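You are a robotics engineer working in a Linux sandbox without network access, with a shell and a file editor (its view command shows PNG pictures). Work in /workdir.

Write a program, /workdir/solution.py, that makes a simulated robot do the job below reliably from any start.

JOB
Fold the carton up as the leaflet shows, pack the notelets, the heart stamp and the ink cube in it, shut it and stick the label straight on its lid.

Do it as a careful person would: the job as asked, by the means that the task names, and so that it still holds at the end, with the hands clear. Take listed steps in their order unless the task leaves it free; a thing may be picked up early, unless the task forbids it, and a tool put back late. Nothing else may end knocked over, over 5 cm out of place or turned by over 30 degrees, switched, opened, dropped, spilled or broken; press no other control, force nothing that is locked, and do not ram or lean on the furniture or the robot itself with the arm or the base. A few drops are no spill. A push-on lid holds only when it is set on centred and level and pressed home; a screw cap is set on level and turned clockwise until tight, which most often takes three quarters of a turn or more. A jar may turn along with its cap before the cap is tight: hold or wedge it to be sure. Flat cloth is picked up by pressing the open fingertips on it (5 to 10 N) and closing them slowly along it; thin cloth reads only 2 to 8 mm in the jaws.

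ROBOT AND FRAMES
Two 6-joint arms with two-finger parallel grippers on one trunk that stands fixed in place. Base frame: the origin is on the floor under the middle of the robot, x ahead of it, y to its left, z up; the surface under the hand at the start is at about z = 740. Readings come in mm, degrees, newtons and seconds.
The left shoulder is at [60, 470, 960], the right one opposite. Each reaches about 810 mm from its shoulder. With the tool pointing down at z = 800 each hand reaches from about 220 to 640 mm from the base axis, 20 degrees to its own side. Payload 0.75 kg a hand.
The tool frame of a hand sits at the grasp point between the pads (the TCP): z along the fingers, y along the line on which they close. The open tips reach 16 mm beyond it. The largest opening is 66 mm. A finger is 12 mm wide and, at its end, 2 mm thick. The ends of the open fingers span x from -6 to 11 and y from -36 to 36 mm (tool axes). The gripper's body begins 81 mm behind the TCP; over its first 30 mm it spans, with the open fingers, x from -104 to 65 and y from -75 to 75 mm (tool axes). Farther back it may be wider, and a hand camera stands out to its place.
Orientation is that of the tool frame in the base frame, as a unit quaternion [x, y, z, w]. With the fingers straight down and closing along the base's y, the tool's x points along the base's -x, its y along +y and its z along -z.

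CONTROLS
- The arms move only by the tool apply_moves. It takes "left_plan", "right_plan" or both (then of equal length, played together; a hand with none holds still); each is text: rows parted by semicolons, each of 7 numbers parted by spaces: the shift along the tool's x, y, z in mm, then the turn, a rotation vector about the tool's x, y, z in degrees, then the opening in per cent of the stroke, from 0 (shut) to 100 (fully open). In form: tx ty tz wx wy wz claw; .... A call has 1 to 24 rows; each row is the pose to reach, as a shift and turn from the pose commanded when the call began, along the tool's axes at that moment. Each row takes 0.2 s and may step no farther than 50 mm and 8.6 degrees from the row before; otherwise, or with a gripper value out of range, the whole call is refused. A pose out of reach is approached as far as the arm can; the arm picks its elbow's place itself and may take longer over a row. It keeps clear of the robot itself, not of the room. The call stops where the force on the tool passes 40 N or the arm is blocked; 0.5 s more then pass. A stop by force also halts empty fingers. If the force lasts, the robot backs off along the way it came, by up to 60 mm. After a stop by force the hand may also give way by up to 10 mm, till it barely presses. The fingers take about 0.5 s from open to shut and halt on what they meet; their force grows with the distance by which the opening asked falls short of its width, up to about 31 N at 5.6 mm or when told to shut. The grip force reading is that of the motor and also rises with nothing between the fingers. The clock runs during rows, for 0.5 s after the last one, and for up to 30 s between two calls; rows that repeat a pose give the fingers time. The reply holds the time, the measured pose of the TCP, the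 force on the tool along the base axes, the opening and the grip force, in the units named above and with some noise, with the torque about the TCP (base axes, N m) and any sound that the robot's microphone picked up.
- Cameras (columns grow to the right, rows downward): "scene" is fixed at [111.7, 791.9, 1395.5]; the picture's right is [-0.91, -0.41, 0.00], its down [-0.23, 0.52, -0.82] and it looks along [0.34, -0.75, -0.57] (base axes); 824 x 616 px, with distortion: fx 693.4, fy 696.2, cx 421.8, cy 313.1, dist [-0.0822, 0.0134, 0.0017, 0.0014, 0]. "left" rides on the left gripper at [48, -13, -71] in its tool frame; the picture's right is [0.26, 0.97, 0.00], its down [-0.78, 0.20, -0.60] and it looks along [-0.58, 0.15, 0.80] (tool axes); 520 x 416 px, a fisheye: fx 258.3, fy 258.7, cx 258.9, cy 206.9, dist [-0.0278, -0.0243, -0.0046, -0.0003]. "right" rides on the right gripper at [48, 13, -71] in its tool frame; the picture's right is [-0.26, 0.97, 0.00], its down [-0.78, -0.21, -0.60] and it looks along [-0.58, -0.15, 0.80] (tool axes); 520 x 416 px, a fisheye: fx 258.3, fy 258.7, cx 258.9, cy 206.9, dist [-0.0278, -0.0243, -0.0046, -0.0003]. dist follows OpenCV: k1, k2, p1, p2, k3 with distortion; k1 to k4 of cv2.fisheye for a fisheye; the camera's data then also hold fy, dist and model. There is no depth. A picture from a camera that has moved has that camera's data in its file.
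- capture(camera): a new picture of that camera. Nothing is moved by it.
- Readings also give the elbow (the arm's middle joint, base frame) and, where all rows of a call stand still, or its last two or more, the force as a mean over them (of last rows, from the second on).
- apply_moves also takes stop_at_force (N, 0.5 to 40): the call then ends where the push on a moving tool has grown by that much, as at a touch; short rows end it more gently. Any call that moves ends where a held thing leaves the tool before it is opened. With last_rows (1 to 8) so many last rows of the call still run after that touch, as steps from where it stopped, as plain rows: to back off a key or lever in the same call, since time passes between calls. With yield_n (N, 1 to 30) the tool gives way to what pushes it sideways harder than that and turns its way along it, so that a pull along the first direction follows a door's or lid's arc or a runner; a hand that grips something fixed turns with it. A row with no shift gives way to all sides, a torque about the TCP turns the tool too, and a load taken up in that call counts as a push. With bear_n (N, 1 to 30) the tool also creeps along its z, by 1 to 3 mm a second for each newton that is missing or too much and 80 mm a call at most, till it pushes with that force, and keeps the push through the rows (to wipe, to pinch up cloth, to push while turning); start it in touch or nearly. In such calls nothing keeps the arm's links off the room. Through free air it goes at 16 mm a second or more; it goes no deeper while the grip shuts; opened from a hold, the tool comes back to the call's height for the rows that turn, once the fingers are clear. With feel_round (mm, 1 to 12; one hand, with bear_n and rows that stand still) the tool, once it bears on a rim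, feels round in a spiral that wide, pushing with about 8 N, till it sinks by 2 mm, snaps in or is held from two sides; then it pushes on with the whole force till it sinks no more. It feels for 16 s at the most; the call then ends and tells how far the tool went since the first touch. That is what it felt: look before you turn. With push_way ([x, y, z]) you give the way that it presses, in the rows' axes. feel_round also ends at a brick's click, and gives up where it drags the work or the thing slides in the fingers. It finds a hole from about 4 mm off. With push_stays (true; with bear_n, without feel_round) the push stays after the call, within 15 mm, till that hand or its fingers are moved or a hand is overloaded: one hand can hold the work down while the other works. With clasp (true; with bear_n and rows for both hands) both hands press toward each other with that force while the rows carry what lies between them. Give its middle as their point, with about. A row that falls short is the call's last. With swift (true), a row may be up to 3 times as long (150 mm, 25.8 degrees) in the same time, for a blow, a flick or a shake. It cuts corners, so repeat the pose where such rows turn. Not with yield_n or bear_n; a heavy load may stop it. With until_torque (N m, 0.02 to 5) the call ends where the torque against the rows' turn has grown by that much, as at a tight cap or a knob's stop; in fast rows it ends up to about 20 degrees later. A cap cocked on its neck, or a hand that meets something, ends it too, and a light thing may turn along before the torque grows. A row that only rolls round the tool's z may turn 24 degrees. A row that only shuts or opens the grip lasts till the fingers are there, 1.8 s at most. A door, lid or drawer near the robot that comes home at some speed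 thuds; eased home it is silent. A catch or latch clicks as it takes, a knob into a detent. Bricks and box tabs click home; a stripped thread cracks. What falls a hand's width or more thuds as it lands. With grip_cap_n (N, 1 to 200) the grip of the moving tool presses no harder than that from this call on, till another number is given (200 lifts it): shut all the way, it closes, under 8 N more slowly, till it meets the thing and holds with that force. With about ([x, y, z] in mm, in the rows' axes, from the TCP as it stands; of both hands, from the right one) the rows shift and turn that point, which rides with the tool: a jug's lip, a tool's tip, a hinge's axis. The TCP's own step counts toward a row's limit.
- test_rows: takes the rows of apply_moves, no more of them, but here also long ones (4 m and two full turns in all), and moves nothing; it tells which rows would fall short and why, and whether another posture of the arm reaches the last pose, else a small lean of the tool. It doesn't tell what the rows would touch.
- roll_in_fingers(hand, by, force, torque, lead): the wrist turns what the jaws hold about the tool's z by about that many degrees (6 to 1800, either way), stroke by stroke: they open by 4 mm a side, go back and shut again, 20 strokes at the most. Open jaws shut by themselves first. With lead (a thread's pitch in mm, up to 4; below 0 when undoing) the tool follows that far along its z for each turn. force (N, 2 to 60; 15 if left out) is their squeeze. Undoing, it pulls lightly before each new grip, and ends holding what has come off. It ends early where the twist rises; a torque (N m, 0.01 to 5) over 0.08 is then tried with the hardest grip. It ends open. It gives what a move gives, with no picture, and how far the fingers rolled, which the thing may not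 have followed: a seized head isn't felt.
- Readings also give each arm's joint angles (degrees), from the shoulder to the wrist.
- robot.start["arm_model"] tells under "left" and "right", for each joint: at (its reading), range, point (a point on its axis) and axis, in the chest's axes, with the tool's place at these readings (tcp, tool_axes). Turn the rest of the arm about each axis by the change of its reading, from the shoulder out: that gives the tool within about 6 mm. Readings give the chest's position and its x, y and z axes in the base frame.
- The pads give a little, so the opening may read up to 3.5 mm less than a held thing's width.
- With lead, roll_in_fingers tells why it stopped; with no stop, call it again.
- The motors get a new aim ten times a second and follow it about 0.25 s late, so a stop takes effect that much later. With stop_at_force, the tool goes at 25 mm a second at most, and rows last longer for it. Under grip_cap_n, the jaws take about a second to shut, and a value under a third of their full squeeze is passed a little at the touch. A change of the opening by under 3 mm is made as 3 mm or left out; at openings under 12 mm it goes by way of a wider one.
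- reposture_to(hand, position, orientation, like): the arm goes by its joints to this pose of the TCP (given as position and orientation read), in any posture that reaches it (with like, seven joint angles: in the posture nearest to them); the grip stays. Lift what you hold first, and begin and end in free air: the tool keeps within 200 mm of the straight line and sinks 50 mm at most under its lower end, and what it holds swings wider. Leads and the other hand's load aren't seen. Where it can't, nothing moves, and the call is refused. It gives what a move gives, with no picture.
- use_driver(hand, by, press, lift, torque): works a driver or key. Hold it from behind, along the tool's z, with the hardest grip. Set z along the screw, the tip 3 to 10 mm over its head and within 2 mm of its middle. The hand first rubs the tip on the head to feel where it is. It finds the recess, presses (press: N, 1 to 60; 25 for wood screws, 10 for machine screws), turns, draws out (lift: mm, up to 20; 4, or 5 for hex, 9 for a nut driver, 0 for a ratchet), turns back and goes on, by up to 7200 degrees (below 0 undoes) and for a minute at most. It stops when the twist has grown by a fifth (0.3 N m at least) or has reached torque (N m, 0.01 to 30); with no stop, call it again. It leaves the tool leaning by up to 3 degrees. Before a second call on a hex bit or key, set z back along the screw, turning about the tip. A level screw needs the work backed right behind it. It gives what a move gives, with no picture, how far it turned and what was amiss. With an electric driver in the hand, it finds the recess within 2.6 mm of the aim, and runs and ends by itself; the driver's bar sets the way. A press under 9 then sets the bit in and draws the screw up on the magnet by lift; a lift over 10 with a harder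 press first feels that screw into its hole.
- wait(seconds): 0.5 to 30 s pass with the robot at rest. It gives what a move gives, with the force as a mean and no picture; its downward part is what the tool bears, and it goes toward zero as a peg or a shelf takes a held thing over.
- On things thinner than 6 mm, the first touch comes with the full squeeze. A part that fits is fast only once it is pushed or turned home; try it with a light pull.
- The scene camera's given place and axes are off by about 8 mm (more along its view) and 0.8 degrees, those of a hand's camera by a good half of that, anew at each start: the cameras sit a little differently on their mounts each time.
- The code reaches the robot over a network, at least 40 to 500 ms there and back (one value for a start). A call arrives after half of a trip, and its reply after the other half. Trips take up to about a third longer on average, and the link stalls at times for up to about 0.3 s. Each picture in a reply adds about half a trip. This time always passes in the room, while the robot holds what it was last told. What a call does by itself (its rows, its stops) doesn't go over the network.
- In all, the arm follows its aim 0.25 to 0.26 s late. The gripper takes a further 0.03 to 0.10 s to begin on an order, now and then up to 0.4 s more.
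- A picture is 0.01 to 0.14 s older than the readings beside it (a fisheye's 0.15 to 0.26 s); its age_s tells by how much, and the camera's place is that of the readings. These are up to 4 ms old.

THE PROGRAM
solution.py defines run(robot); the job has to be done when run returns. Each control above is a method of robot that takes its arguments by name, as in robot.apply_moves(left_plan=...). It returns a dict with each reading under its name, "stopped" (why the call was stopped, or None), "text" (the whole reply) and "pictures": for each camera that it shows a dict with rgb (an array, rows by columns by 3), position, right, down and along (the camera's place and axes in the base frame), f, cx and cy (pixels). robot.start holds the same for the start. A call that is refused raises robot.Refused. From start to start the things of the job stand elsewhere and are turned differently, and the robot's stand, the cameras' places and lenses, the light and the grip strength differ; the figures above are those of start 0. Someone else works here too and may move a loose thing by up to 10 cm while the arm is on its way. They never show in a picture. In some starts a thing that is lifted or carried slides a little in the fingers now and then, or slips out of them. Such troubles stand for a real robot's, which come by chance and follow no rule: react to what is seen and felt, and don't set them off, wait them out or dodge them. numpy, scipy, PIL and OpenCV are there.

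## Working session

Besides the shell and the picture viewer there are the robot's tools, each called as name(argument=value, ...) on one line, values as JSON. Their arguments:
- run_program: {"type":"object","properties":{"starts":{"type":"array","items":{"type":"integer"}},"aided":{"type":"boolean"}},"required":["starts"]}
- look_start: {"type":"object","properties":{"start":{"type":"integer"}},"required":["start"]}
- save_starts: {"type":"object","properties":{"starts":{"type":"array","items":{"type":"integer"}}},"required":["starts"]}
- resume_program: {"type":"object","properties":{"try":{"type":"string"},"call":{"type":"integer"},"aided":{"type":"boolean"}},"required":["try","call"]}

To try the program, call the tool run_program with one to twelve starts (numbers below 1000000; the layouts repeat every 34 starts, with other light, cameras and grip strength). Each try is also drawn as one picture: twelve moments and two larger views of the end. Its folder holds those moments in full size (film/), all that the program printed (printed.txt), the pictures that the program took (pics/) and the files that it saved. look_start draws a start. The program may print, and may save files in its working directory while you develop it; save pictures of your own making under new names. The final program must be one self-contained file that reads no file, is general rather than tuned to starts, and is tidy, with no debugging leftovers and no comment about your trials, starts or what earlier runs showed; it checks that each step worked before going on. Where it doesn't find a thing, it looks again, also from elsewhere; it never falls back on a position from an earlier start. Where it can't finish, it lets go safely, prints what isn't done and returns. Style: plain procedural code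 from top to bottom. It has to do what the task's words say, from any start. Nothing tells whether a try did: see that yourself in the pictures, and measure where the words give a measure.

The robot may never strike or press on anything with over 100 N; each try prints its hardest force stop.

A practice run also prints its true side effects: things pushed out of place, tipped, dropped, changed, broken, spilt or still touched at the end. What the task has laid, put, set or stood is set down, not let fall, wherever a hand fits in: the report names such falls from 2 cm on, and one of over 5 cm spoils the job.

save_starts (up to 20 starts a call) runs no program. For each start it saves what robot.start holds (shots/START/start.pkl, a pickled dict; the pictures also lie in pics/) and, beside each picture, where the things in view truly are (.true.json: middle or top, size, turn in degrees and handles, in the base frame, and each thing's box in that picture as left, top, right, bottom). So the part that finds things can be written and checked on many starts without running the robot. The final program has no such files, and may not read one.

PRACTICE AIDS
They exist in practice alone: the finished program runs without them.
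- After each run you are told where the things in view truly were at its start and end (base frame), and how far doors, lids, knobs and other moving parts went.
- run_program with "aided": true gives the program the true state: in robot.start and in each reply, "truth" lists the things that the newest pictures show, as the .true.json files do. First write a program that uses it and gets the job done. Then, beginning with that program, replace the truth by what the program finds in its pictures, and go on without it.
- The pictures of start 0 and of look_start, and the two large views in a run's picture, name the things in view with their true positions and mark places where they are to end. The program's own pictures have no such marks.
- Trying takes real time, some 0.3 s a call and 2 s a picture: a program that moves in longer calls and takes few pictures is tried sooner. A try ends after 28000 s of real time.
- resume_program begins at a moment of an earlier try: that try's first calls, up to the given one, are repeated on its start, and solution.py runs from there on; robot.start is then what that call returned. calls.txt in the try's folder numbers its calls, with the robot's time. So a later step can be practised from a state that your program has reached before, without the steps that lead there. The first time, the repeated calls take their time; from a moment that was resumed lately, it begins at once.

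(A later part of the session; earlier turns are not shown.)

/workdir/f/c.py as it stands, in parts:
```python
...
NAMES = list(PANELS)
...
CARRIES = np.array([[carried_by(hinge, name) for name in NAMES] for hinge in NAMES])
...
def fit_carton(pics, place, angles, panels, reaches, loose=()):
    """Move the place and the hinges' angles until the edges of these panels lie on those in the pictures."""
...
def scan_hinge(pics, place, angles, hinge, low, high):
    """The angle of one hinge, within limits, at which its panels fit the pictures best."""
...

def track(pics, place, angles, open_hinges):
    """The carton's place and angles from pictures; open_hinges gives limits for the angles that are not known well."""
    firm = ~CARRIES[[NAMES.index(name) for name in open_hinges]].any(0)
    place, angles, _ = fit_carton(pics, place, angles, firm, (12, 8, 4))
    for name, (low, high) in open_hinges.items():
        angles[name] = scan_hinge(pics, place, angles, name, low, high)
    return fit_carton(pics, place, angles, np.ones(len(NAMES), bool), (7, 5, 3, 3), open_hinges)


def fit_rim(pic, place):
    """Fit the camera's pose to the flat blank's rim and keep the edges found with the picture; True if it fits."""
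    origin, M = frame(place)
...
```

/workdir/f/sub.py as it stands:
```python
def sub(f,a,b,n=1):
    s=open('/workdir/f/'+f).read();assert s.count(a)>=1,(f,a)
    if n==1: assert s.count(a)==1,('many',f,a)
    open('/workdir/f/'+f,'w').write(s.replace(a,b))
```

```bash
cd /workdir/f; cat > /tmp/ed.py <<'E'
from sub import sub
sub('c.py', '''def track(pics, place, angles, open_hinges):
    """The carton's place and angles from pictures; open_hinges gives limits for the angles that are not known well."""
    firm = ~CARRIES[[NAMES.index(name) for name in open_hinges]].any(0)
    place, angles, _ = fit_carton(pics, place, angles, firm, (12, 8, 4))
    for name, (low, high) in open_hinges.items():
        angles[name] = scan_hinge(pics, place, angles, name, low, high)
    return fit_carton(pics, place, angles, np.ones(len(NAMES), bool), (7, 5, 3, 3), open_hinges)
''', '''def track(pics, place, angles, open_hinges):
    """The carton's place and angles from pictures; open_hinges gives limits for the angles that are not known well."""
    firm, fits = ~CARRIES[[NAMES.index(name) for name in open_hinges]].any(0), []
    for loose in ([], ['left wing', 'right wing']):
        spot, trial, _ = fit_carton(pics, place, angles, firm, (12, 8, 4), loose)
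        for name, (low, high) in open_hinges.items():
            trial[name] = scan_hinge(pics, spot, trial, name, low, high)
        fits.append(fit_carton(pics, spot, trial, np.ones(len(NAMES), bool), (7, 5, 3, 3), loose + list(open_hinges)))
    # A wing that a hand has brushed stays bent.
    return fits[1] if angles['back'] > 40 and fits[1][2] > fits[0][2] + 0.03 else fits[0]
''')
E
PYTHONPATH=/workdir/f python3 /tmp/ed.py; ./b "HIGH=140;TROUBLES[1]=99;QUIET=True"; cat allmock; (time ./allmock) 2>&1 | tail -40 | cut -c1-200
```

```text
cd /workdir/f; for n in ${@:-$(seq 0 33)}; do echo $n; done | xargs -P2 -I{} sh -c 'OMP_NUM_THREADS=1 OPENBLAS_NUM_THREADS=1 python3 ../dev/mock.py {} > /tmp/mock_{}.txt 2>&1'
python3 - ${@:-$(seq 0 33)} <<'P'
import sys,re
for n in sys.argv[1:]:
    L=open(f'/tmp/mock_{n}.txt').read().splitlines();out=[];k=0
    for l in L:
        if l.startswith('#'):
            k=int(l.split()[0][1:])+1;c=int(re.search(r'cost (\S+)',l)[1].replace('inf','999'))
            if c>5 and k<16 or c>5 and k==20: out.append('#%d:%d'%(k-1,c))
        elif 'TRAVEL' in l: out.append('#%d T%s'%(k,re.sub('[a-z]{4,} ?','',l[10:]).replace(' ','/')))
        elif 'Trouble' in l and (not out or l[9:40] not in out[-1]): out.append('#%d %s'%(k,l[9:90]))
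        elif 'Error' in l or 'could not' in l: out.append(l)
    print(n,'drags',sum('drag ' in l for l in L),L[-1].split('time')[-1],' '.join(out)[:400])
P
0 drags 5 TypeError: latch() takes 1 positional argument but 3 were given TypeError: latch() takes 1 positional argument but 3 were given
1 drags 4 TypeError: latch() takes 1 positional argument but 3 were given TypeError: latch() takes 1 positional argument but 3 were given
2 drags 7 TypeError: latch() takes 1 positional argument but 3 were given TypeError: latch() takes 1 positional argument but 3 were given
3 drags 7 TypeError: latch() takes 1 positional argument but 3 were given TypeError: latch() takes 1 positional argument but 3 were given
4 drags 6 TypeError: latch() takes 1 positional argument but 3 were given TypeError: latch() takes 1 positional argument but 3 were given
5 drags 9 TypeError: latch() takes 1 positional argument but 3 were given TypeError: latch() takes 1 positional argument but 3 were given
6 drags 5 TypeError: latch() takes 1 positional argument but 3 were given TypeError: latch() takes 1 positional argument but 3 were given
7 drags 4 TypeError: latch() takes 1 positional argument but 3 were given TypeError: latch() takes 1 positional argument but 3 were given
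8 drags 7 TypeError: latch() takes 1 positional argument but 3 were given TypeError: latch() takes 1 positional argument but 3 were given
9 drags 6 TypeError: latch() takes 1 positional argument but 3 were given TypeError: latch() takes 1 positional argument but 3 were given
10 drags 7 TypeError: latch() takes 1 positional argument but 3 were given TypeError: latch() takes 1 positional argument but 3 were given
11 drags 4 TypeError: latch() takes 1 positional argument but 3 were given TypeError: latch() takes 1 positional argument but 3 were given
12 drags 6 TypeError: latch() takes 1 positional argument but 3 were given TypeError: latch() takes 1 positional argument but 3 were given
13 drags 5 TypeError: latch() takes 1 positional argument but 3 were given TypeError: latch() takes 1 positional argument but 3 were given
14 drags 5 TypeError: latch() takes 1 positional argument but 3 were given TypeError: latch() takes 1 positional argument but 3 were given
15 drags 10 TypeError: latch() takes 1 positional argument but 3 were given #1:20 TypeError: latch() takes 1 positional argument but 3 were given
16 drags 6 TypeError: latch() takes 1 positional argument but 3 were given TypeError: latch() takes 1 positional argument but 3 were given
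17 drags 6 TypeError: latch() takes 1 positional argument but 3 were given #1:6 TypeError: latch() takes 1 positional argument but 3 were given
18 drags 6 TypeError: latch() takes 1 positional argument but 3 were given TypeError: latch() takes 1 positional argument but 3 were given
19 drags 11 TypeError: latch() takes 1 positional argument but 3 were given #1:7 TypeError: latch() takes 1 positional argument but 3 were given
20 drags 9 TypeError: latch() takes 1 positional argument but 3 were given TypeError: latch() takes 1 positional argument but 3 were given
21 drags 4 TypeError: latch() takes 1 positional argument but 3 were given TypeError: latch() takes 1 positional argument but 3 were given
22 drags 9 TypeError: latch() takes 1 positional argument but 3 were given #1:6 #6:6 TypeError: latch() takes 1 positional argument but 3 were given
23 drags 5 TypeError: latch() takes 1 positional argument but 3 were given TypeError: latch() takes 1 positional argument but 3 were given
24 drags 4 TypeError: latch() takes 1 positional argument but 3 were given TypeError: latch() takes 1 positional argument but 3 were given
25 drags 4 TypeError: latch() takes 1 positional argument but 3 were given TypeError: latch() takes 1 positional argument but 3 were given
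26 drags 3 TypeError: latch() takes 1 positional argument but 3 were given TypeError: latch() takes 1 positional argument but 3 were given
27 drags 6 TypeError: latch() takes 1 positional argument but 3 were given TypeError: latch() takes 1 positional argument but 3 were given
28 drags 4 TypeError: latch() takes 1 positional argument but 3 were given TypeError: latch() takes 1 positional argument but 3 were given
29 drags 4 TypeError: latch() takes 1 positional argument but 3 were given TypeError: latch() takes 1 positional argument but 3 were given
30 drags 6 TypeError: latch() takes 1 positional argument but 3 were given TypeError: latch() takes 1 positional argument but 3 were given
31 drags 9 TypeError: latch() takes 1 positional argument but 3 were given TypeError: latch() takes 1 positional argument but 3 were given
32 drags 4 TypeError: latch() takes 1 positional argument but 3 were given TypeError: latch() takes 1 positional argument but 3 were given
33 drags 6 TypeError: latch() takes 1 positional argument but 3 were given #1:6 TypeError: latch() takes 1 positional argument but 3 were given

real	4m41.318s
user	9m4.132s
sys	0m8.339s
```

```bash
cd /workdir/f; cat fake.py
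```

```text
def survey():
    n=int(sys.argv[1]);T=pickle.load(open('/workdir/dev/truth.pkl','rb'))[n];f='/workdir/runs/063_start%d/survey.pkl'%n
    for h in HANDS: travel(h,view_pose(h,ASIDE))
    c=T['carton'];S['place']=np.r_[c['centre'][:2],c['yaw']]
    if os.path.exists(f):
        d=pickle.load(open(f,'rb'));keep=S['offset'],S['mount'];S['offset'],S['mount']=d['S']['offset'],d['S']['mount'];pics=[]
        for p in d['pics'][:8]: p['pose']=camera_pose(p['hand'],p['q']);pics.append(shade(p))
        S['offset'],S['mount']=keep;map_table(pics)
    else:
        P=np.array([T[k]['centre'][:2] for k in('notelets','heart stamp','ink cube')]);d=P[2]-P[0]
        S['things']['board']=box((*P.mean(0),720),np.degrees(np.arctan2(d[1],d[0]))+90,(140,300,52))
        x=carton_points()[:,0].max()+25;S['table edge']=min(c['centre'][0]-85,250)
        S['things']['leaflet']=box(np.r_[x,0,TABLE]+rot('z',-90)@rot('x',54)@[0,150,-27],-90,(430,360,60),54)
    S['angles']={k:np.float64(v) for k,v in S['angles'].items()}
    for k in SIZE: S['things'][k]=box(T[k]['centre'],T[k]['yaw'],SIZE[k])
    l=T['label'];S['things']['feeder']=box(np.r_[l['centre'][:2],TABLE+37.5]+rot('z',l['yaw'])@[0,48,0],l['yaw'],FEEDER)
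    print('   views',len(take_views(LOW_VIEWS,np.clip(S['place'][0],320,400),np.clip(S['place'][1],-80,80))))
def look(h): wait(.5);S['robot'].capture(camera=h);return {}
def spot_again(h,name): look(h);return 0
def still_held(h,name): pass
def opening(h):
    f=sys._getframe(1)
    return {'pinch':56,'touch':5,'take':SIZE.get(f.f_locals.get('name'),[0])[0]}.get(f.f_code.co_name,S['reply'][h+'_width'])
_latch=latch
def latch(h): _latch(h);S['clicked']=True
```

```bash
cd /workdir/f; sed -i "s/^def latch(h): _latch(h);S\['clicked'\]=True/def latch(h,*a): _latch(h,*a);S['clicked']=True;return True/; s/{'pinch':56,/{'latch':5.7,'pinch':56,/" fake.py; ./allmock 0 15 18 22 | cut -c1-200
```

```text
0 drags 7  1173 calls 678 
15 drags 13  1384 calls 801 #1:20
18 drags 8  1238 calls 713 
22 drags 11  1342 calls 754 #1:6 #6:6
```

run_program(starts=[205,206,210,214,215,216,217,218,220,221,222,226])

```text
start 205: the program ran to its end; ended at 1334 s after 733 calls; force stops 0; side effects: none; picture: runs/082_start205/film.png
truly, at the start (base frame, mm): carton middle [343.0, -11.0, 741.0], turned -101.0 degrees; notelets middle [610.0, -423.0, 755.0], turned 49.0 degrees; carton inside top [347.0, -12.0, 742.0], turned -101.0 degrees; heart stamp middle [553.0, -353.0, 757.0], turned 38.0 degrees; ink cube middle [486.0, -307.0, 755.0], turned 51.0 degrees; label middle [391.0, 384.0, 815.0], turned -68.0 degrees; gift box parts board middle [549.0, -363.0, 743.0], turned 45.0 degrees; carton front wall middle [274.0, 2.0, 741.0], turned to 0.0 degrees (shut 90.0, open 0.0); carton left front ear middle [293.0, 93.0, 741.0], turned to -0.0 degrees (shut 90.0, open 0.0); carton left outer wall middle [363.0, 88.0, 741.0], turned to -0.0 degrees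 (shut 90.0, open 0.0); carton right front ear middle [258.0, -89.0, 741.0], turned to -0.0 degrees (shut 90.0, open 0.0); carton left wall top middle [368.0, 115.0, 741.0], turned to -0.0 degrees (shut 90.0, open 0.0); carton right inner wall middle [314.0, -163.0, 741.0], turned to -0.0 degrees (shut 90.0, open 0.0); carton back wall middle [413.0, -25.0, 741.0], turned to -0.0 degrees (shut 90.0, open 0.0); carton right outer wall middle [324.0, -110.0, 741.0], turned to -0.0 degrees (shut 90.0, open 0.0); carton left inner wall middle [373.0, 141.0, 741.0], turned to -0.0 degrees (shut 90.0, open 0.0)
truly, at the end (base frame, mm): carton inside top [385.0, 66.0, 742.0], turned -67.0 degrees; label middle [390.0, 46.0, 790.0], turned -66.0 degrees; label feeder middle [436.0, 403.0, 777.0], turned -68.0 degrees; carton left wall top middle [353.0, 132.0, 791.0], turned to 89.0 degrees (shut 90.0, open 0.0); carton left outer wall middle [352.0, 134.0, 766.0], turned to 89.4 degrees (shut 90.0, open 0.0); carton left lid wing middle [355.0, 127.0, 771.0], turned to 88.8 degrees (shut 90.0, open 0.0); carton left inner wall middle [354.0, 130.0, 767.0], turned to 90.2 degrees (shut 90.0, open 0.0); carton lid middle [382.0, 64.0, 789.0], turned to 91.5 degrees (shut 90.0, open 0.0); gift box parts board middle [549.0, -363.0, 743.0], turned 45.0 degrees; carton back wall middle [423.0, 82.0, 766.0], turned to 91.2 degrees (shut 90.0, open 0.0); carton tuck flap middle [341.0, 47.0, 765.0], turned to 88.0 degrees (shut 90.0, open 0.0); carton front wall middle [339.0, 46.0, 766.0], turned to 89.3 degrees (shut 90.0, open 0.0); carton right wall top middle [410.0, -4.0, 791.0], turned to 87.7 degrees (shut 90.0, open 0.0); carton right lid wing middle [408.0, 2.0, 771.0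], turned to 88.8 degrees (shut 90.0, open 0.0); carton right outer wall middle [411.0, -6.0, 766.0], turned to 89.5 degrees (shut 90.0, open 0.0); carton right inner wall middle [409.0, -1.0, 767.0], turned to 91.5 degrees (shut 90.0, open 0.0)
truly, parts that move: carton front wall turns from 90 (shut) to 0 (open) degrees: 0 at the start, -1.3 to 158.2 on the way, 89.3 at the end; carton left front ear turns from 90 (shut) to 0 (open) degrees: -0 at the start, -44.2 to 139.4 on the way, 89.4 at the end; carton left outer wall turns from 90 (shut) to 0 (open) degrees: -0 at the start, -13.2 to 90.5 on the way, 89.4 at the end; carton right front ear turns from 90 (shut) to 0 (open) degrees: -0 at the start, -43.5 to 143.2 on the way, 89.4 at the end; carton left wall top turns from 90 (shut) to 0 (open) degrees: -0 at the start, -3.1 to 93.7 on the way, 89 at the end; carton right inner wall turns from 90 (shut) to 0 (open) degrees: -0 at the start, -0 to 109.9 on the way, 91.5 at the end; carton back wall turns from 90 (shut) to 0 (open) degrees: -0 at the start, -0 to 98 on the way, 91.2 at the end; carton right outer wall turns from 90 (shut) to 0 (open) degrees: -0 at the start, -12.1 to 90 on the way, 89.5 at the end
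end call 733 t 1334

start 206: the program ran to its end; ended at 1628 s after 777 calls; force stops 0; side effects: none; picture: runs/082_start206/film.png
truly, at the start (base frame, mm): carton middle [336.0, 22.0, 741.0], turned -76.0 degrees; notelets middle [473.0, -409.0, 755.0], turned 94.0 degrees; carton inside top [340.0, 22.0, 742.0], turned -76.0 degrees; heart stamp middle [383.0, -399.0, 757.0], turned 83.0 degrees; ink cube middle [303.0, -415.0, 755.0], turned 96.0 degrees; label middle [336.0, 293.0, 815.0], turned -118.0 degrees; gift box parts board middle [388.0, -409.0, 743.0], turned 90.0 degrees; carton back wall middle [405.0, 38.0, 741.0], turned to -0.0 degrees (shut 90.0, open 0.0); carton left outer wall middle [312.0, 120.0, 741.0], turned to -0.0 degrees (shut 90.0, open 0.0); carton left back ear middle [381.0, 128.0, 741.0], turned to 0.0 degrees (shut 90.0, open 0.0); carton front wall middle [267.0, 5.0, 741.0], turned to 0.0 degrees (shut 90.0, open 0.0); carton left wall top middle [306.0, 146.0, 741.0], turned to -0.0 degrees (shut 90.0, open 0.0); carton left front ear middle [247.0, 95.0, 741.0], turned to -0.0 degrees (shut 90.0, open 0.0); carton lid middle [473.0, 55.0, 741.0], turned to -0.0 degrees (shut 90.0, open 0.0); carton left inner wall middle [299.0, 172.0, 741.0], turned to -0.0 degrees (shut 90.0, open 0.0); carton right back ear middle [425.0, -52.0, 741.0], turned to 0.0 degrees (shut 90.0, open 0.0)
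truly, at the end (base frame, mm): carton inside top [342.0, -93.0, 742.0], turned -98.0 degrees; label middle [338.0, -110.0, 790.0], turned -98.0 degrees; label feeder middle [378.0, 270.0, 777.0], turned -118.0 degrees; carton right wall top middle [327.0, -166.0, 791.0], turned to 91.4 degrees (shut 90.0, open 0.0); carton right lid wing middle [328.0, -160.0, 771.0], turned to 88.8 degrees (shut 90.0, open 0.0); carton right outer wall middle [327.0, -168.0, 766.0], turned to 89.5 degrees (shut 90.0, open 0.0); carton right inner wall middle [328.0, -163.0, 767.0], turned to 87.8 degrees (shut 90.0, open 0.0); gift box parts board middle [388.0, -409.0, 743.0], turned 90.0 degrees; carton lid middle [338.0, -93.0, 789.0], turned to 91.5 degrees (shut 90.0, open 0.0); carton back wall middle [383.0, -99.0, 766.0], turned to 91.2 degrees (shut 90.0, open 0.0); carton front wall middle [292.0, -86.0, 766.0], turned to 89.3 degrees (shut 90.0, open 0.0); carton tuck flap middle [294.0, -86.0, 765.0], turned to 88.0 degrees (shut 90.0, open 0.0); carton left wall top middle [349.0, -20.0, 791.0], turned to 88.5 degrees (shut 90.0, open 0.0); carton left lid wing middle [348.0, -25.0, 771.0], turned to 88.8 degrees (shut 90.0, open 0.0); carton left inner wall middle [349.0, -22.0, 767.0], turned to 90.7 degrees (shut 90.0, open 0.0); carton left outer wall middle [349.0, -17.0, 766.0], turned to 89.4 degrees (shut 90.0, open 0.0)
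truly, parts that move: carton back wall turns from 90 (shut) to 0 (open) degrees: -0 at the start, -0 to 100.1 on the way, 91.2 at the end; carton left outer wall turns from 90 (shut) to 0 (open) degrees: -0 at the start, -11.2 to 90.1 on the way, 89.4 at the end; carton left back ear turns from 90 (shut) to 0 (open) degrees: 0 at the start, -71.2 to 147.8 on the way, 89.4 at the end; carton front wall turns from 90 (shut) to 0 (open) degrees: 0 at the start, -1.2 to 155.5 on the way, 89.3 at the end; carton left wall top turns from 90 (shut) to 0 (open) degrees: -0 at the start, -3.2 to 98.4 on the way, 88.5 at the end; carton left front ear turns from 90 (shut) to 0 (open) degrees: -0 at the start, -35.1 to 140.1 on the way, 89.4 at the end; carton lid turns from 90 (shut) to 0 (open) degrees: -0 at the start, -74.4 to 91.5 on the way, 91.5 at the end; carton left inner wall turns from 90 (shut) to 0 (open) degrees: -0 at the start, -0 to 106.9 on the way, 90.7 at the end
end call 777 t 1628

start 210: the program ran to its end; ended at 1275 s after 723 calls; force stops 0; side effects: none; picture: runs/082_start210/film.png
truly, at the start (base frame, mm): carton middle [322.0, 152.0, 741.0], turned -78.0 degrees; notelets middle [439.0, -303.0, 755.0], turned 73.0 degrees; carton inside top [326.0, 153.0, 742.0], turned -78.0 degrees; heart stamp middle [359.0, -261.0, 757.0], turned 62.0 degrees; ink cube middle [279.0, -245.0, 755.0], turned 75.0 degrees; label middle [357.0, 411.0, 815.0], turned -53.0 degrees; carton back wall middle [392.0, 167.0, 741.0], turned to -0.0 degrees (shut 90.0, open 0.0); carton left back ear middle [370.0, 258.0, 741.0], turned to 0.0 degrees (shut 90.0, open 0.0); carton lid middle [460.0, 182.0, 741.0], turned to -0.0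 degrees (shut 90.0, open 0.0); carton left outer wall middle [301.0, 251.0, 741.0], turned to -0.0 degrees (shut 90.0, open 0.0); carton left lid wing middle [443.0, 266.0, 741.0], turned to 0.0 degrees (shut 90.0, open 0.0); carton left wall top middle [295.0, 277.0, 741.0], turned to -0.0 degrees (shut 90.0, open 0.0); gift box parts board middle [360.0, -272.0, 743.0], turned 69.0 degrees; carton right back ear middle [410.0, 76.0, 741.0], turned to 0.0 degrees (shut 90.0, open 0.0); carton front wall middle [253.0, 137.0, 741.0], turned to 0.0 degrees (shut 90.0, open 0.0); carton left inner wall middle [289.0, 303.0, 741.0], turned to -0.0 degrees (shut 90.0, open 0.0)
truly, at the end (base frame, mm): carton inside top [378.0, 26.0, 742.0], turned -69.0 degrees; label middle [387.0, 4.0, 790.0], turned -68.0 degrees; label feeder middle [395.0, 440.0, 777.0], turned -53.0 degrees; gift box parts board middle [360.0, -272.0, 743.0], turned 69.0 degrees; carton left wall top middle [347.0, 93.0, 791.0], turned to 89.2 degrees (shut 90.0, open 0.0); carton left outer wall middle [346.0, 95.0, 766.0], turned to 89.4 degrees (shut 90.0, open 0.0); carton left lid wing middle [349.0, 87.0, 771.0], turned to 88.8 degrees (shut 90.0, open 0.0); carton left inner wall middle [348.0, 90.0, 767.0], turned to 89.9 degrees (shut 90.0, open 0.0); carton right wall top middle [401.0, -44.0, 791.0], turned to 92.6 degrees (shut 90.0, open 0.0); carton lid middle [374.0, 24.0, 789.0], turned to 91.4 degrees (shut 90.0, open 0.0); carton right outer wall middle [402.0, -47.0, 766.0], turned to 89.5 degrees (shut 90.0, open 0.0); carton right lid wing middle [399.0, -39.0, 771.0], turned to 88.8 degrees (shut 90.0, open 0.0); carton right inner wall middle [400.0, -42.0, 766.0], turned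 to 86.6 degrees (shut 90.0, open 0.0); carton back wall middle [417.0, 41.0, 766.0], turned to 91.2 degrees (shut 90.0, open 0.0); carton tuck flap middle [333.0, 8.0, 765.0], turned to 88.1 degrees (shut 90.0, open 0.0); carton front wall middle [331.0, 7.0, 766.0], turned to 89.3 degrees (shut 90.0, open 0.0)
truly, parts that move: carton back wall turns from 90 (shut) to 0 (open) degrees: -0 at the start, -0 to 97.5 on the way, 91.2 at the end; carton left back ear turns from 90 (shut) to 0 (open) degrees: 0 at the start, -68 to 148.6 on the way, 89.4 at the end; carton lid turns from 90 (shut) to 0 (open) degrees: -0 at the start, -72.3 to 91.5 on the way, 91.4 at the end; carton left outer wall turns from 90 (shut) to 0 (open) degrees: -0 at the start, -12.9 to 90.1 on the way, 89.4 at the end; carton left lid wing turns from 90 (shut) to 0 (open) degrees: 0 at the start, -26.9 to 145.1 on the way, 88.8 at the end; carton left wall top turns from 90 (shut) to 0 (open) degrees: -0 at the start, -3.1 to 95 on the way, 89.2 at the end; carton right back ear turns from 90 (shut) to 0 (open) degrees: 0 at the start, -68 to 148.2 on the way, 89.4 at the end; carton front wall turns from 90 (shut) to 0 (open) degrees: 0 at the start, -1.8 to 156.7 on the way, 89.3 at the end
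end call 723 t 1275

start 214: the program ran to its end; ended at 1371 s after 777 calls; force stops 0; side effects: none; picture: runs/082_start214/film.png
truly, at the start (base frame, mm): carton middle [375.0, -50.0, 741.0], turned -90.0 degrees; notelets middle [627.0, -428.0, 755.0], turned 79.0 degrees; carton inside top [379.0, -50.0, 742.0], turned -90.0 degrees; heart stamp middle [543.0, -394.0, 757.0], turned 68.0 degrees; ink cube middle [462.0, -387.0, 755.0], turned 81.0 degrees; label middle [340.0, 271.0, 815.0], turned -97.0 degrees; carton front wall middle [304.0, -51.0, 741.0], turned to 0.0 degrees (shut 90.0, open 0.0); carton left front ear middle [305.0, 42.0, 741.0], turned to -0.0 degrees (shut 90.0, open 0.0); carton left outer wall middle [374.0, 51.0, 741.0], turned to -0.0 degrees (shut 90.0, open 0.0); carton left wall top middle [374.0, 78.0, 741.0], turned to -0.0 degrees (shut 90.0, open 0.0); carton left inner wall middle [374.0, 104.0, 741.0], turned to -0.0 degrees (shut 90.0, open 0.0); carton right front ear middle [306.0, -144.0, 741.0], turned to -0.0 degrees (shut 90.0, open 0.0); carton right inner wall middle [375.0, -205.0, 741.0], turned to -0.0 degrees (shut 90.0, open 0.0); carton left back ear middle [444.0, 43.0, 741.0], turned to 0.0 degrees (shut 90.0, open 0.0); carton back wall middle [446.0, -50.0, 741.0], turned to -0.0 degrees (shut 90.0, open 0.0); carton right outer wall middle [375.0, -151.0, 741.0], turned to -0.0 degrees (shut 90.0, open 0.0)
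truly, at the end (base frame, mm): carton inside top [393.0, 32.0, 742.0], turned -98.0 degrees; label middle [390.0, 12.0, 790.0], turned -98.0 degrees; label feeder middle [388.0, 265.0, 777.0], turned -97.0 degrees; carton left wall top middle [400.0, 105.0, 791.0], turned to 89.2 degrees (shut 90.0, open 0.0); carton left outer wall middle [400.0, 108.0, 766.0], turned to 89.4 degrees (shut 90.0, open 0.0); carton left lid wing middle [399.0, 100.0, 771.0], turned to 88.8 degrees (shut 90.0, open 0.0); carton left inner wall middle [400.0, 103.0, 767.0], turned to 89.9 degrees (shut 90.0, open 0.0); carton right wall top middle [378.0, -41.0, 791.0], turned to 92.0 degrees (shut 90.0, open 0.0); gift box parts board middle [545.0, -405.0, 743.0], turned 75.0 degrees; carton lid middle [389.0, 32.0, 789.0], turned to 91.4 degrees (shut 90.0, open 0.0); carton front wall middle [343.0, 39.0, 766.0], turned to 89.3 degrees (shut 90.0, open 0.0); carton tuck flap middle [345.0, 39.0, 765.0], turned to 88.0 degrees (shut 90.0, open 0.0); carton right outer wall middle [378.0, -43.0, 766.0], turned to 89.5 degrees (shut 90.0, open 0.0); carton right lid wing middle [379.0, -35.0, 771.0], turned to 88.8 degrees (shut 90.0, open 0.0); carton right inner wall middle [379.0, -38.0, 767.0], turned to 87.2 degrees (shut 90.0, open 0.0); carton back wall middle [434.0, 26.0, 766.0], turned to 91.2 degrees (shut 90.0, open 0.0)
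truly, parts that move: carton front wall turns from 90 (shut) to 0 (open) degrees: 0 at the start, -1.3 to 156.2 on the way, 89.3 at the end; carton left front ear turns from 90 (shut) to 0 (open) degrees: -0 at the start, -36.6 to 142.2 on the way, 89.4 at the end; carton left outer wall turns from 90 (shut) to 0 (open) degrees: -0 at the start, -10 to 90 on the way, 89.4 at the end; carton left wall top turns from 90 (shut) to 0 (open) degrees: -0 at the start, -3.1 to 97.6 on the way, 89.2 at the end; carton left inner wall turns from 90 (shut) to 0 (open) degrees: -0 at the start, -0 to 106.8 on the way, 89.9 at the end; carton right front ear turns from 90 (shut) to 0 (open) degrees: -0 at the start, -37.2 to 142.6 on the way, 89.4 at the end; carton right inner wall turns from 90 (shut) to 0 (open) degrees: -0 at the start, -0 to 105.4 on the way, 87.2 at the end; carton left back ear turns from 90 (shut) to 0 (open) degrees: 0 at the start, -40.7 to 148.4 on the way, 89.4 at the end
end call 777 t 1370

start 215: the program ran to its end; ended at 1499 s after 762 calls; force stops 0; side effects: none; picture: runs/082_start215/film.png
truly, at the start (base frame, mm): carton middle [362.0, 33.0, 741.0], turned -90.0 degrees; notelets middle [407.0, -319.0, 755.0], turned -87.0 degrees; carton inside top [366.0, 33.0, 742.0], turned -90.0 degrees; heart stamp middle [497.0, -330.0, 757.0], turned -98.0 degrees; ink cube middle [577.0, -316.0, 755.0], turned -85.0 degrees; label middle [378.0, 384.0, 815.0], turned -123.0 degrees; carton right inner wall middle [362.0, -122.0, 741.0], turned to -0.0 degrees (shut 90.0, open 0.0); gift box parts board middle [492.0, -320.0, 743.0], turned -91.0 degrees; carton right wall top middle [362.0, -95.0, 741.0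], turned to -0.0 degrees (shut 90.0, open 0.0); carton front wall middle [291.0, 33.0, 741.0], turned to 0.0 degrees (shut 90.0, open 0.0); carton left front ear middle [292.0, 126.0, 741.0], turned to -0.0 degrees (shut 90.0, open 0.0); carton right outer wall middle [362.0, -68.0, 741.0], turned to -0.0 degrees (shut 90.0, open 0.0); carton left outer wall middle [362.0, 134.0, 741.0], turned to -0.0 degrees (shut 90.0, open 0.0); carton right back ear middle [431.0, -60.0, 741.0], turned to 0.0 degrees (shut 90.0, open 0.0); carton left wall top middle [362.0, 162.0, 741.0], turned to -0.0 degrees (shut 90.0, open 0.0); carton right front ear middle [292.0, -60.0, 741.0], turned to -0.0 degrees (shut 90.0, open 0.0)
truly, at the end (base frame, mm): carton inside top [341.0, 172.0, 742.0], turned -71.0 degrees; label middle [346.0, 156.0, 790.0], turned -71.0 degrees; carton left wall top middle [313.0, 241.0, 791.0], turned to 87.2 degrees (shut 90.0, open 0.0); label feeder middle [418.0, 358.0, 777.0], turned -123.0 degrees; carton left lid wing middle [315.0, 235.0, 771.0], turned to 88.8 degrees (shut 90.0, open 0.0); carton left outer wall middle [312.0, 243.0, 766.0], turned to 89.5 degrees (shut 90.0, open 0.0); carton lid middle [337.0, 171.0, 789.0], turned to 91.5 degrees (shut 90.0, open 0.0); carton back wall middle [380.0, 186.0, 766.0], turned to 91.2 degrees (shut 90.0, open 0.0); carton front wall middle [293.0, 156.0, 766.0], turned to 89.3 degrees (shut 90.0, open 0.0); carton right wall top middle [361.0, 101.0, 791.0], turned to 88.4 degrees (shut 90.0, open 0.0); gift box parts board middle [492.0, -320.0, 743.0], turned -91.0 degrees; carton right lid wing middle [359.0, 107.0, 771.0], turned to 88.8 degrees (shut 90.0, open 0.0); carton right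 inner wall middle [360.0, 104.0, 767.0], turned to 90.8 degrees (shut 90.0, open 0.0); carton right outer wall middle [362.0, 99.0, 766.0], turned to 89.5 degrees (shut 90.0, open 0.0)
truly, parts that move: carton right inner wall turns from 90 (shut) to 0 (open) degrees: -0 at the start, -0 to 106.4 on the way, 90.8 at the end; carton right wall top turns from 90 (shut) to 0 (open) degrees: -0 at the start, -3.6 to 103.6 on the way, 88.4 at the end; carton front wall turns from 90 (shut) to 0 (open) degrees: 0 at the start, -0.7 to 156.7 on the way, 89.3 at the end; carton left front ear turns from 90 (shut) to 0 (open) degrees: -0 at the start, -40.8 to 140.3 on the way, 89.4 at the end; carton right outer wall turns from 90 (shut) to 0 (open) degrees: -0 at the start, -13.3 to 90.5 on the way, 89.5 at the end; carton left outer wall turns from 90 (shut) to 0 (open) degrees: -0 at the start, -15.1 to 90.5 on the way, 89.5 at the end; carton right back ear turns from 90 (shut) to 0 (open) degrees: 0 at the start, -75.1 to 147.8 on the way, 89.4 at the end; carton left wall top turns from 90 (shut) to 0 (open) degrees: -0 at the start, -3.8 to 95 on the way, 87.2 at the end
end call 762 t 1498

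start 216: the program ran to its end; ended at 1390 s after 788 calls; force stops 0; side effects: none; picture: runs/082_start216/film.png
truly, at the start (base frame, mm): carton middle [387.0, -72.0, 741.0], turned -87.0 degrees; notelets middle [373.0, -398.0, 755.0], turned -153.0 degrees; carton inside top [391.0, -72.0, 742.0], turned -87.0 degrees; heart stamp middle [399.0, -484.0, 757.0], turned -164.0 degrees; ink cube middle [444.0, -552.0, 755.0], turned -151.0 degrees; label middle [337.0, 250.0, 815.0], turned -62.0 degrees; carton left front ear middle [314.0, 17.0, 741.0], turned to -0.0 degrees (shut 90.0, open 0.0); carton left outer wall middle [382.0, 29.0, 741.0], turned to -0.0 degrees (shut 90.0, open 0.0); carton left wall top middle [381.0, 56.0, 741.0], turned to -0.0 degrees (shut 90.0, open 0.0); carton front wall middle [317.0, -76.0, 741.0], turned to 0.0 degrees (shut 90.0, open 0.0); carton left inner wall middle [380.0, 82.0, 741.0], turned to -0.0 degrees (shut 90.0, open 0.0); carton left back ear middle [452.0, 24.0, 741.0], turned to 0.0 degrees (shut 90.0, open 0.0); carton back wall middle [458.0, -69.0, 741.0], turned to -0.0 degrees (shut 90.0, open 0.0); carton right front ear middle [322.0, -168.0, 741.0], turned to -0.0 degrees (shut 90.0, open 0.0); carton right outer wall middle [392.0, -173.0, 741.0], turned to -0.0 degrees (shut 90.0, open 0.0); carton left lid wing middle [525.0, 20.0, 741.0], turned to 0.0 degrees (shut 90.0, open 0.0)
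truly, at the end (base frame, mm): carton inside top [384.0, 37.0, 742.0], turned -97.0 degrees; label middle [381.0, 18.0, 790.0], turned -97.0 degrees; label feeder middle [380.0, 272.0, 777.0], turned -62.0 degrees; carton left wall top middle [390.0, 111.0, 791.0], turned to 86.8 degrees (shut 90.0, open 0.0); carton left outer wall middle [390.0, 113.0, 766.0], turned to 89.5 degrees (shut 90.0, open 0.0); carton left lid wing middle [389.0, 105.0, 771.0], turned to 88.8 degrees (shut 90.0, open 0.0); gift box parts board middle [406.0, -476.0, 743.0], turned -157.0 degrees; carton left inner wall middle [389.0, 108.0, 767.0], turned to 92.3 degrees (shut 90.0, open 0.0); carton right wall top middle [371.0, -35.0, 791.0], turned to 89.9 degrees (shut 90.0, open 0.0); carton lid middle [380.0, 38.0, 789.0], turned to 91.4 degrees (shut 90.0, open 0.0); carton front wall middle [334.0, 44.0, 766.0], turned to 89.3 degrees (shut 90.0, open 0.0); carton tuck flap middle [336.0, 43.0, 765.0], turned to 88.0 degrees (shut 90.0, open 0.0); carton right outer wall middle [371.0, -38.0, 766.0], turned to 89.4 degrees (shut 90.0, open 0.0); carton right lid wing middle [371.0, -30.0, 771.0], turned to 88.8 degrees (shut 90.0, open 0.0); carton right inner wall middle [371.0, -33.0, 767.0], turned to 89.3 degrees (shut 90.0, open 0.0); carton back wall middle [425.0, 32.0, 766.0], turned to 91.2 degrees (shut 90.0, open 0.0)
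truly, parts that move: carton left front ear turns from 90 (shut) to 0 (open) degrees: -0 at the start, -47.1 to 139.1 on the way, 89.4 at the end; carton left outer wall turns from 90 (shut) to 0 (open) degrees: -0 at the start, -12.3 to 90.2 on the way, 89.5 at the end; carton left wall top turns from 90 (shut) to 0 (open) degrees: -0 at the start, -3.8 to 92.1 on the way, 86.8 at the end; carton front wall turns from 90 (shut) to 0 (open) degrees: 0 at the start, -2.1 to 159.2 on the way, 89.3 at the end; carton left inner wall turns from 90 (shut) to 0 (open) degrees: -0 at the start, -0 to 108.6 on the way, 92.3 at the end; carton left back ear turns from 90 (shut) to 0 (open) degrees: 0 at the start, -65.2 to 148.5 on the way, 89.4 at the end; carton back wall turns from 90 (shut) to 0 (open) degrees: -0 at the start, -0 to 97 on the way, 91.2 at the end; carton right front ear turns from 90 (shut) to 0 (open) degrees: -0 at the start, -47.8 to 137.8 on the way, 89.4 at the end
end call 788 t 1390

start 217: the program ran to its end; ended at 1309 s after 752 calls; force stops 0; side effects: none; picture: runs/082_start217/film.png
truly, at the start (base frame, mm): carton middle [366.0, -27.0, 741.0], turned -68.0 degrees; notelets middle [302.0, -222.0, 757.0], turned -169.0 degrees; carton inside top [369.0, -26.0, 742.0], turned -68.0 degrees; heart stamp middle [303.0, -312.0, 758.0], turned -180.0 degrees; ink cube middle [328.0, -389.0, 756.0], turned -167.0 degrees; label middle [346.0, 416.0, 815.0], turned -120.0 degrees; carton left wall top middle [318.0, 92.0, 741.0], turned to -0.0 degrees (shut 90.0, open 0.0); carton left outer wall middle [328.0, 66.0, 741.0], turned to -0.0 degrees (shut 90.0, open 0.0); carton left inner wall middle [308.0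, 116.0, 741.0], turned to -0.0 degrees (shut 90.0, open 0.0); carton left back ear middle [396.0, 84.0, 741.0], turned to 0.0 degrees (shut 90.0, open 0.0); carton left front ear middle [267.0, 33.0, 741.0], turned to -0.0 degrees (shut 90.0, open 0.0); carton left lid wing middle [466.0, 105.0, 741.0], turned to 0.0 degrees (shut 90.0, open 0.0); carton back wall middle [432.0, -1.0, 741.0], turned to 0.0 degrees (shut 90.0, open 0.0); carton front wall middle [300.0, -54.0, 741.0], turned to -0.0 degrees (shut 90.0, open 0.0); carton lid middle [497.0, 25.0, 741.0], turned to -0.0 degrees (shut 90.0, open 0.0); gift box parts board middle [312.0, -306.0, 744.0], turned -173.0 degrees
truly, at the end (base frame, mm): carton inside top [338.0, 98.0, 742.0], turned -68.0 degrees; label middle [341.0, 80.0, 790.0], turned -68.0 degrees; label feeder middle [387.0, 392.0, 777.0], turned -120.0 degrees; carton left wall top middle [306.0, 165.0, 791.0], turned to 86.7 degrees (shut 90.0, open 0.0); gift box parts board middle [310.0, -305.0, 743.0], turned -172.0 degrees; carton left lid wing middle [308.0, 160.0, 771.0], turned to 88.8 degrees (shut 90.0, open 0.0); carton left outer wall middle [305.0, 167.0, 766.0], turned to 89.5 degrees (shut 90.0, open 0.0); carton left inner wall middle [307.0, 163.0, 767.0], turned to 92.5 degrees (shut 90.0, open 0.0); carton lid middle [334.0, 97.0, 789.0], turned to 91.4 degrees (shut 90.0, open 0.0); carton back wall middle [376.0, 114.0, 766.0], turned to 91.2 degrees (shut 90.0, open 0.0); carton tuck flap middle [293.0, 80.0, 765.0], turned to 88.0 degrees (shut 90.0, open 0.0); carton front wall middle [291.0, 79.0, 766.0], turned to 89.3 degrees (shut 90.0, open 0.0); carton right wall top middle [361.0, 28.0, 791.0], turned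 to 87.2 degrees (shut 90.0, open 0.0); carton right lid wing middle [359.0, 34.0, 771.0], turned to 88.8 degrees (shut 90.0, open 0.0); carton right inner wall middle [360.0, 31.0, 767.0], turned to 92.0 degrees (shut 90.0, open 0.0); carton right outer wall middle [362.0, 26.0, 766.0], turned to 89.5 degrees (shut 90.0, open 0.0)
truly, parts that move: carton left wall top turns from 90 (shut) to 0 (open) degrees: -0 at the start, -2.3 to 95.5 on the way, 86.7 at the end; carton left outer wall turns from 90 (shut) to 0 (open) degrees: -0 at the start, -10.6 to 90.1 on the way, 89.5 at the end; carton left inner wall turns from 90 (shut) to 0 (open) degrees: -0 at the start, -0 to 107.8 on the way, 92.5 at the end; carton left back ear turns from 90 (shut) to 0 (open) degrees: 0 at the start, -63.2 to 148.4 on the way, 89.4 at the end; carton left front ear turns from 90 (shut) to 0 (open) degrees: -0 at the start, -32.4 to 141.2 on the way, 89.4 at the end; carton left lid wing turns from 90 (shut) to 0 (open) degrees: 0 at the start, -17.3 to 145.2 on the way, 88.8 at the end; carton back wall turns from 90 (shut) to 0 (open) degrees: 0 at the start, 0 to 97.3 on the way, 91.2 at the end; carton front wall turns from 90 (shut) to 0 (open) degrees: -0 at the start, -1.2 to 154.5 on the way, 89.3 at the end
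end call 752 t 1309

start 218: the program ran to its end; ended at 1524 s after 788 calls; force stops 1, the hardest at 40 N; side effects: none; picture: runs/082_start218/film.png
truly, at the start (base frame, mm): carton middle [353.0, -37.0, 741.0], turned -92.0 degrees; notelets middle [484.0, -408.0, 755.0], turned 128.0 degrees; carton inside top [357.0, -37.0, 742.0], turned -92.0 degrees; heart stamp middle [404.0, -450.0, 757.0], turned 117.0 degrees; ink cube middle [346.0, -507.0, 755.0], turned 130.0 degrees; label middle [391.0, 210.0, 815.0], turned -79.0 degrees; carton front wall middle [283.0, -34.0, 741.0], turned to 0.0 degrees (shut 90.0, open 0.0); carton left front ear middle [288.0, 59.0, 741.0], turned to -0.0 degrees (shut 90.0, open 0.0); carton left outer wall middle [357.0, 64.0, 741.0], turned to -0.0 degrees (shut 90.0, open 0.0); carton right front ear middle [280.0, -127.0, 741.0], turned to -0.0 degrees (shut 90.0, open 0.0); carton left wall top middle [359.0, 91.0, 741.0], turned to -0.0 degrees (shut 90.0, open 0.0); carton right outer wall middle [349.0, -138.0, 741.0], turned to -0.0 degrees (shut 90.0, open 0.0); carton back wall middle [424.0, -40.0, 741.0], turned to -0.0 degrees (shut 90.0, open 0.0); carton left inner wall middle [360.0, 118.0, 741.0], turned to -0.0 degrees (shut 90.0, open 0.0); carton left back ear middle [426.0, 53.0, 741.0], turned to 0.0 degrees (shut 90.0, open 0.0); carton right wall top middle [348.0, -165.0, 741.0], turned to -0.0 degrees (shut 90.0, open 0.0)
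truly, at the end (base frame, mm): carton inside top [392.0, 37.0, 742.0], turned -102.0 degrees; label middle [385.0, 19.0, 790.0], turned -102.0 degrees; label feeder middle [438.0, 219.0, 777.0], turned -79.0 degrees; carton left wall top middle [404.0, 109.0, 791.0], turned to 86.6 degrees (shut 90.0, open 0.0); gift box parts board middle [414.0, -455.0, 743.0], turned 124.0 degrees; carton left outer wall middle [404.0, 112.0, 766.0], turned to 89.5 degrees (shut 90.0, open 0.0); carton left lid wing middle [402.0, 104.0, 771.0], turned to 88.8 degrees (shut 90.0, open 0.0); carton left inner wall middle [403.0, 107.0, 767.0], turned to 92.5 degrees (shut 90.0, open 0.0); carton right wall top middle [372.0, -35.0, 791.0], turned to 89.2 degrees (shut 90.0, open 0.0); carton lid middle [388.0, 37.0, 789.0], turned to 91.4 degrees (shut 90.0, open 0.0); carton front wall middle [343.0, 47.0, 766.0], turned to 89.3 degrees (shut 90.0, open 0.0); carton right outer wall middle [372.0, -37.0, 766.0], turned to 89.4 degrees (shut 90.0, open 0.0); carton right lid wing middle [373.0, -29.0, 771.0], turned to 88.8 degrees (shut 90.0, open 0.0); carton right inner wall middle [373.0, -32.0, 767.0], turned to 90.0 degrees (shut 90.0, open 0.0); carton back wall middle [432.0, 28.0, 766.0], turned to 91.2 degrees (shut 90.0, open 0.0)
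truly, parts that move: carton front wall turns from 90 (shut) to 0 (open) degrees: 0 at the start, -2.1 to 156.1 on the way, 89.3 at the end; carton left front ear turns from 90 (shut) to 0 (open) degrees: -0 at the start, -36.8 to 140.9 on the way, 89.4 at the end; carton left outer wall turns from 90 (shut) to 0 (open) degrees: -0 at the start, -12.9 to 90.5 on the way, 89.5 at the end; carton right front ear turns from 90 (shut) to 0 (open) degrees: -0 at the start, -37.5 to 141.2 on the way, 89.4 at the end; carton left wall top turns from 90 (shut) to 0 (open) degrees: -0 at the start, -2.3 to 93.2 on the way, 86.6 at the end; carton right outer wall turns from 90 (shut) to 0 (open) degrees: -0 at the start, -7.2 to 90.2 on the way, 89.4 at the end; carton back wall turns from 90 (shut) to 0 (open) degrees: -0 at the start, -0 to 98.5 on the way, 91.2 at the end; carton left inner wall turns from 90 (shut) to 0 (open) degrees: -0 at the start, -0 to 107.7 on the way, 92.5 at the end
Trouble: stopped in row 1 (right hand): the force on the tool passed its limit at 40 N (the readings are from 
end call 788 t 1524

start 220: the program ran to its end; ended at 1274 s after 727 calls; force stops 0; side effects: none; picture: runs/082_start220/film.png
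truly, at the start (base frame, mm): carton middle [351.0, 63.0, 741.0], turned -72.0 degrees; notelets middle [301.0, -247.0, 755.0], turned -90.0 degrees; carton inside top [355.0, 65.0, 742.0], turned -72.0 degrees; heart stamp middle [390.0, -264.0, 757.0], turned -101.0 degrees; ink cube middle [470.0, -255.0, 755.0], turned -88.0 degrees; label middle [342.0, 370.0, 815.0], turned -66.0 degrees; carton left outer wall middle [320.0, 160.0, 741.0], turned to -0.0 degrees (shut 90.0, open 0.0); carton left wall top middle [312.0, 186.0, 741.0], turned to -0.0 degrees (shut 90.0, open 0.0); carton left front ear middle [257.0, 131.0, 741.0], turned to -0.0 degrees (shut 90.0, open 0.0); carton left back ear middle [389.0, 173.0, 741.0], turned to 0.0 degrees (shut 90.0, open 0.0); carton front wall middle [284.0, 42.0, 741.0], turned to 0.0 degrees (shut 90.0, open 0.0); carton back wall middle [419.0, 85.0, 741.0], turned to -0.0 degrees (shut 90.0, open 0.0); carton left inner wall middle [304.0, 211.0, 741.0], turned to -0.0 degrees (shut 90.0, open 0.0); carton left lid wing middle [460.0, 188.0, 741.0], turned to 0.0 degrees (shut 90.0, open 0.0); gift box parts board middle [385.0, -254.0, 743.0], turned -94.0 degrees; carton lid middle [485.0, 106.0, 741.0], turned to -0.0 degrees (shut 90.0, open 0.0)
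truly, at the end (base frame, mm): carton inside top [389.0, 66.0, 742.0], turned -70.0 degrees; label middle [391.0, 48.0, 790.0], turned -69.0 degrees; label feeder middle [385.0, 390.0, 777.0], turned -66.0 degrees; gift box parts board middle [385.0, -254.0, 743.0], turned -94.0 degrees; carton left wall top middle [359.0, 134.0, 791.0], turned to 95.6 degrees (shut 90.0, open 0.0); carton left outer wall middle [358.0, 136.0, 766.0], turned to 89.5 degrees (shut 90.0, open 0.0); carton left lid wing middle [361.0, 128.0, 771.0], turned to 88.8 degrees (shut 90.0, open 0.0); carton left inner wall middle [360.0, 131.0, 766.0], turned to 83.5 degrees (shut 90.0, open 0.0); carton lid middle [385.0, 65.0, 789.0], turned to 91.4 degrees (shut 90.0, open 0.0); carton back wall middle [427.0, 81.0, 766.0], turned to 91.2 degrees (shut 90.0, open 0.0); carton tuck flap middle [343.0, 49.0, 765.0], turned to 88.1 degrees (shut 90.0, open 0.0); carton front wall middle [341.0, 48.0, 766.0], turned to 89.3 degrees (shut 90.0, open 0.0); carton right wall top middle [411.0, -4.0, 791.0], turned to 88.6 degrees (shut 90.0, open 0.0); carton right outer wall middle [411.0, -7.0, 766.0], turned to 89.4 degrees (shut 90.0, open 0.0); carton right lid wing middle [408.0, 1.0, 771.0], turned to 88.8 degrees (shut 90.0, open 0.0); carton right inner wall middle [410.0, -2.0, 767.0], turned to 90.6 degrees (shut 90.0, open 0.0)
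truly, parts that move: carton left outer wall turns from 90 (shut) to 0 (open) degrees: -0 at the start, -10.3 to 89.8 on the way, 89.5 at the end; carton left wall top turns from 90 (shut) to 0 (open) degrees: -0 at the start, -2 to 97.7 on the way, 95.6 at the end; carton left front ear turns from 90 (shut) to 0 (open) degrees: -0 at the start, -42.2 to 141.7 on the way, 89.4 at the end; carton left back ear turns from 90 (shut) to 0 (open) degrees: 0 at the start, -72.4 to 147.4 on the way, 89.4 at the end; carton front wall turns from 90 (shut) to 0 (open) degrees: 0 at the start, -1.3 to 157.7 on the way, 89.3 at the end; carton back wall turns from 90 (shut) to 0 (open) degrees: -0 at the start, -0 to 99.1 on the way, 91.2 at the end; carton left inner wall turns from 90 (shut) to 0 (open) degrees: -0 at the start, -0 to 107.3 on the way, 83.5 at the end; carton left lid wing turns from 90 (shut) to 0 (open) degrees: 0 at the start, -23 to 144.6 on the way, 88.8 at the end
end call 727 t 1274

start 221: the program ran to its end; ended at 1237 s after 703 calls; force stops 0; side effects: none; picture: runs/082_start221/film.png
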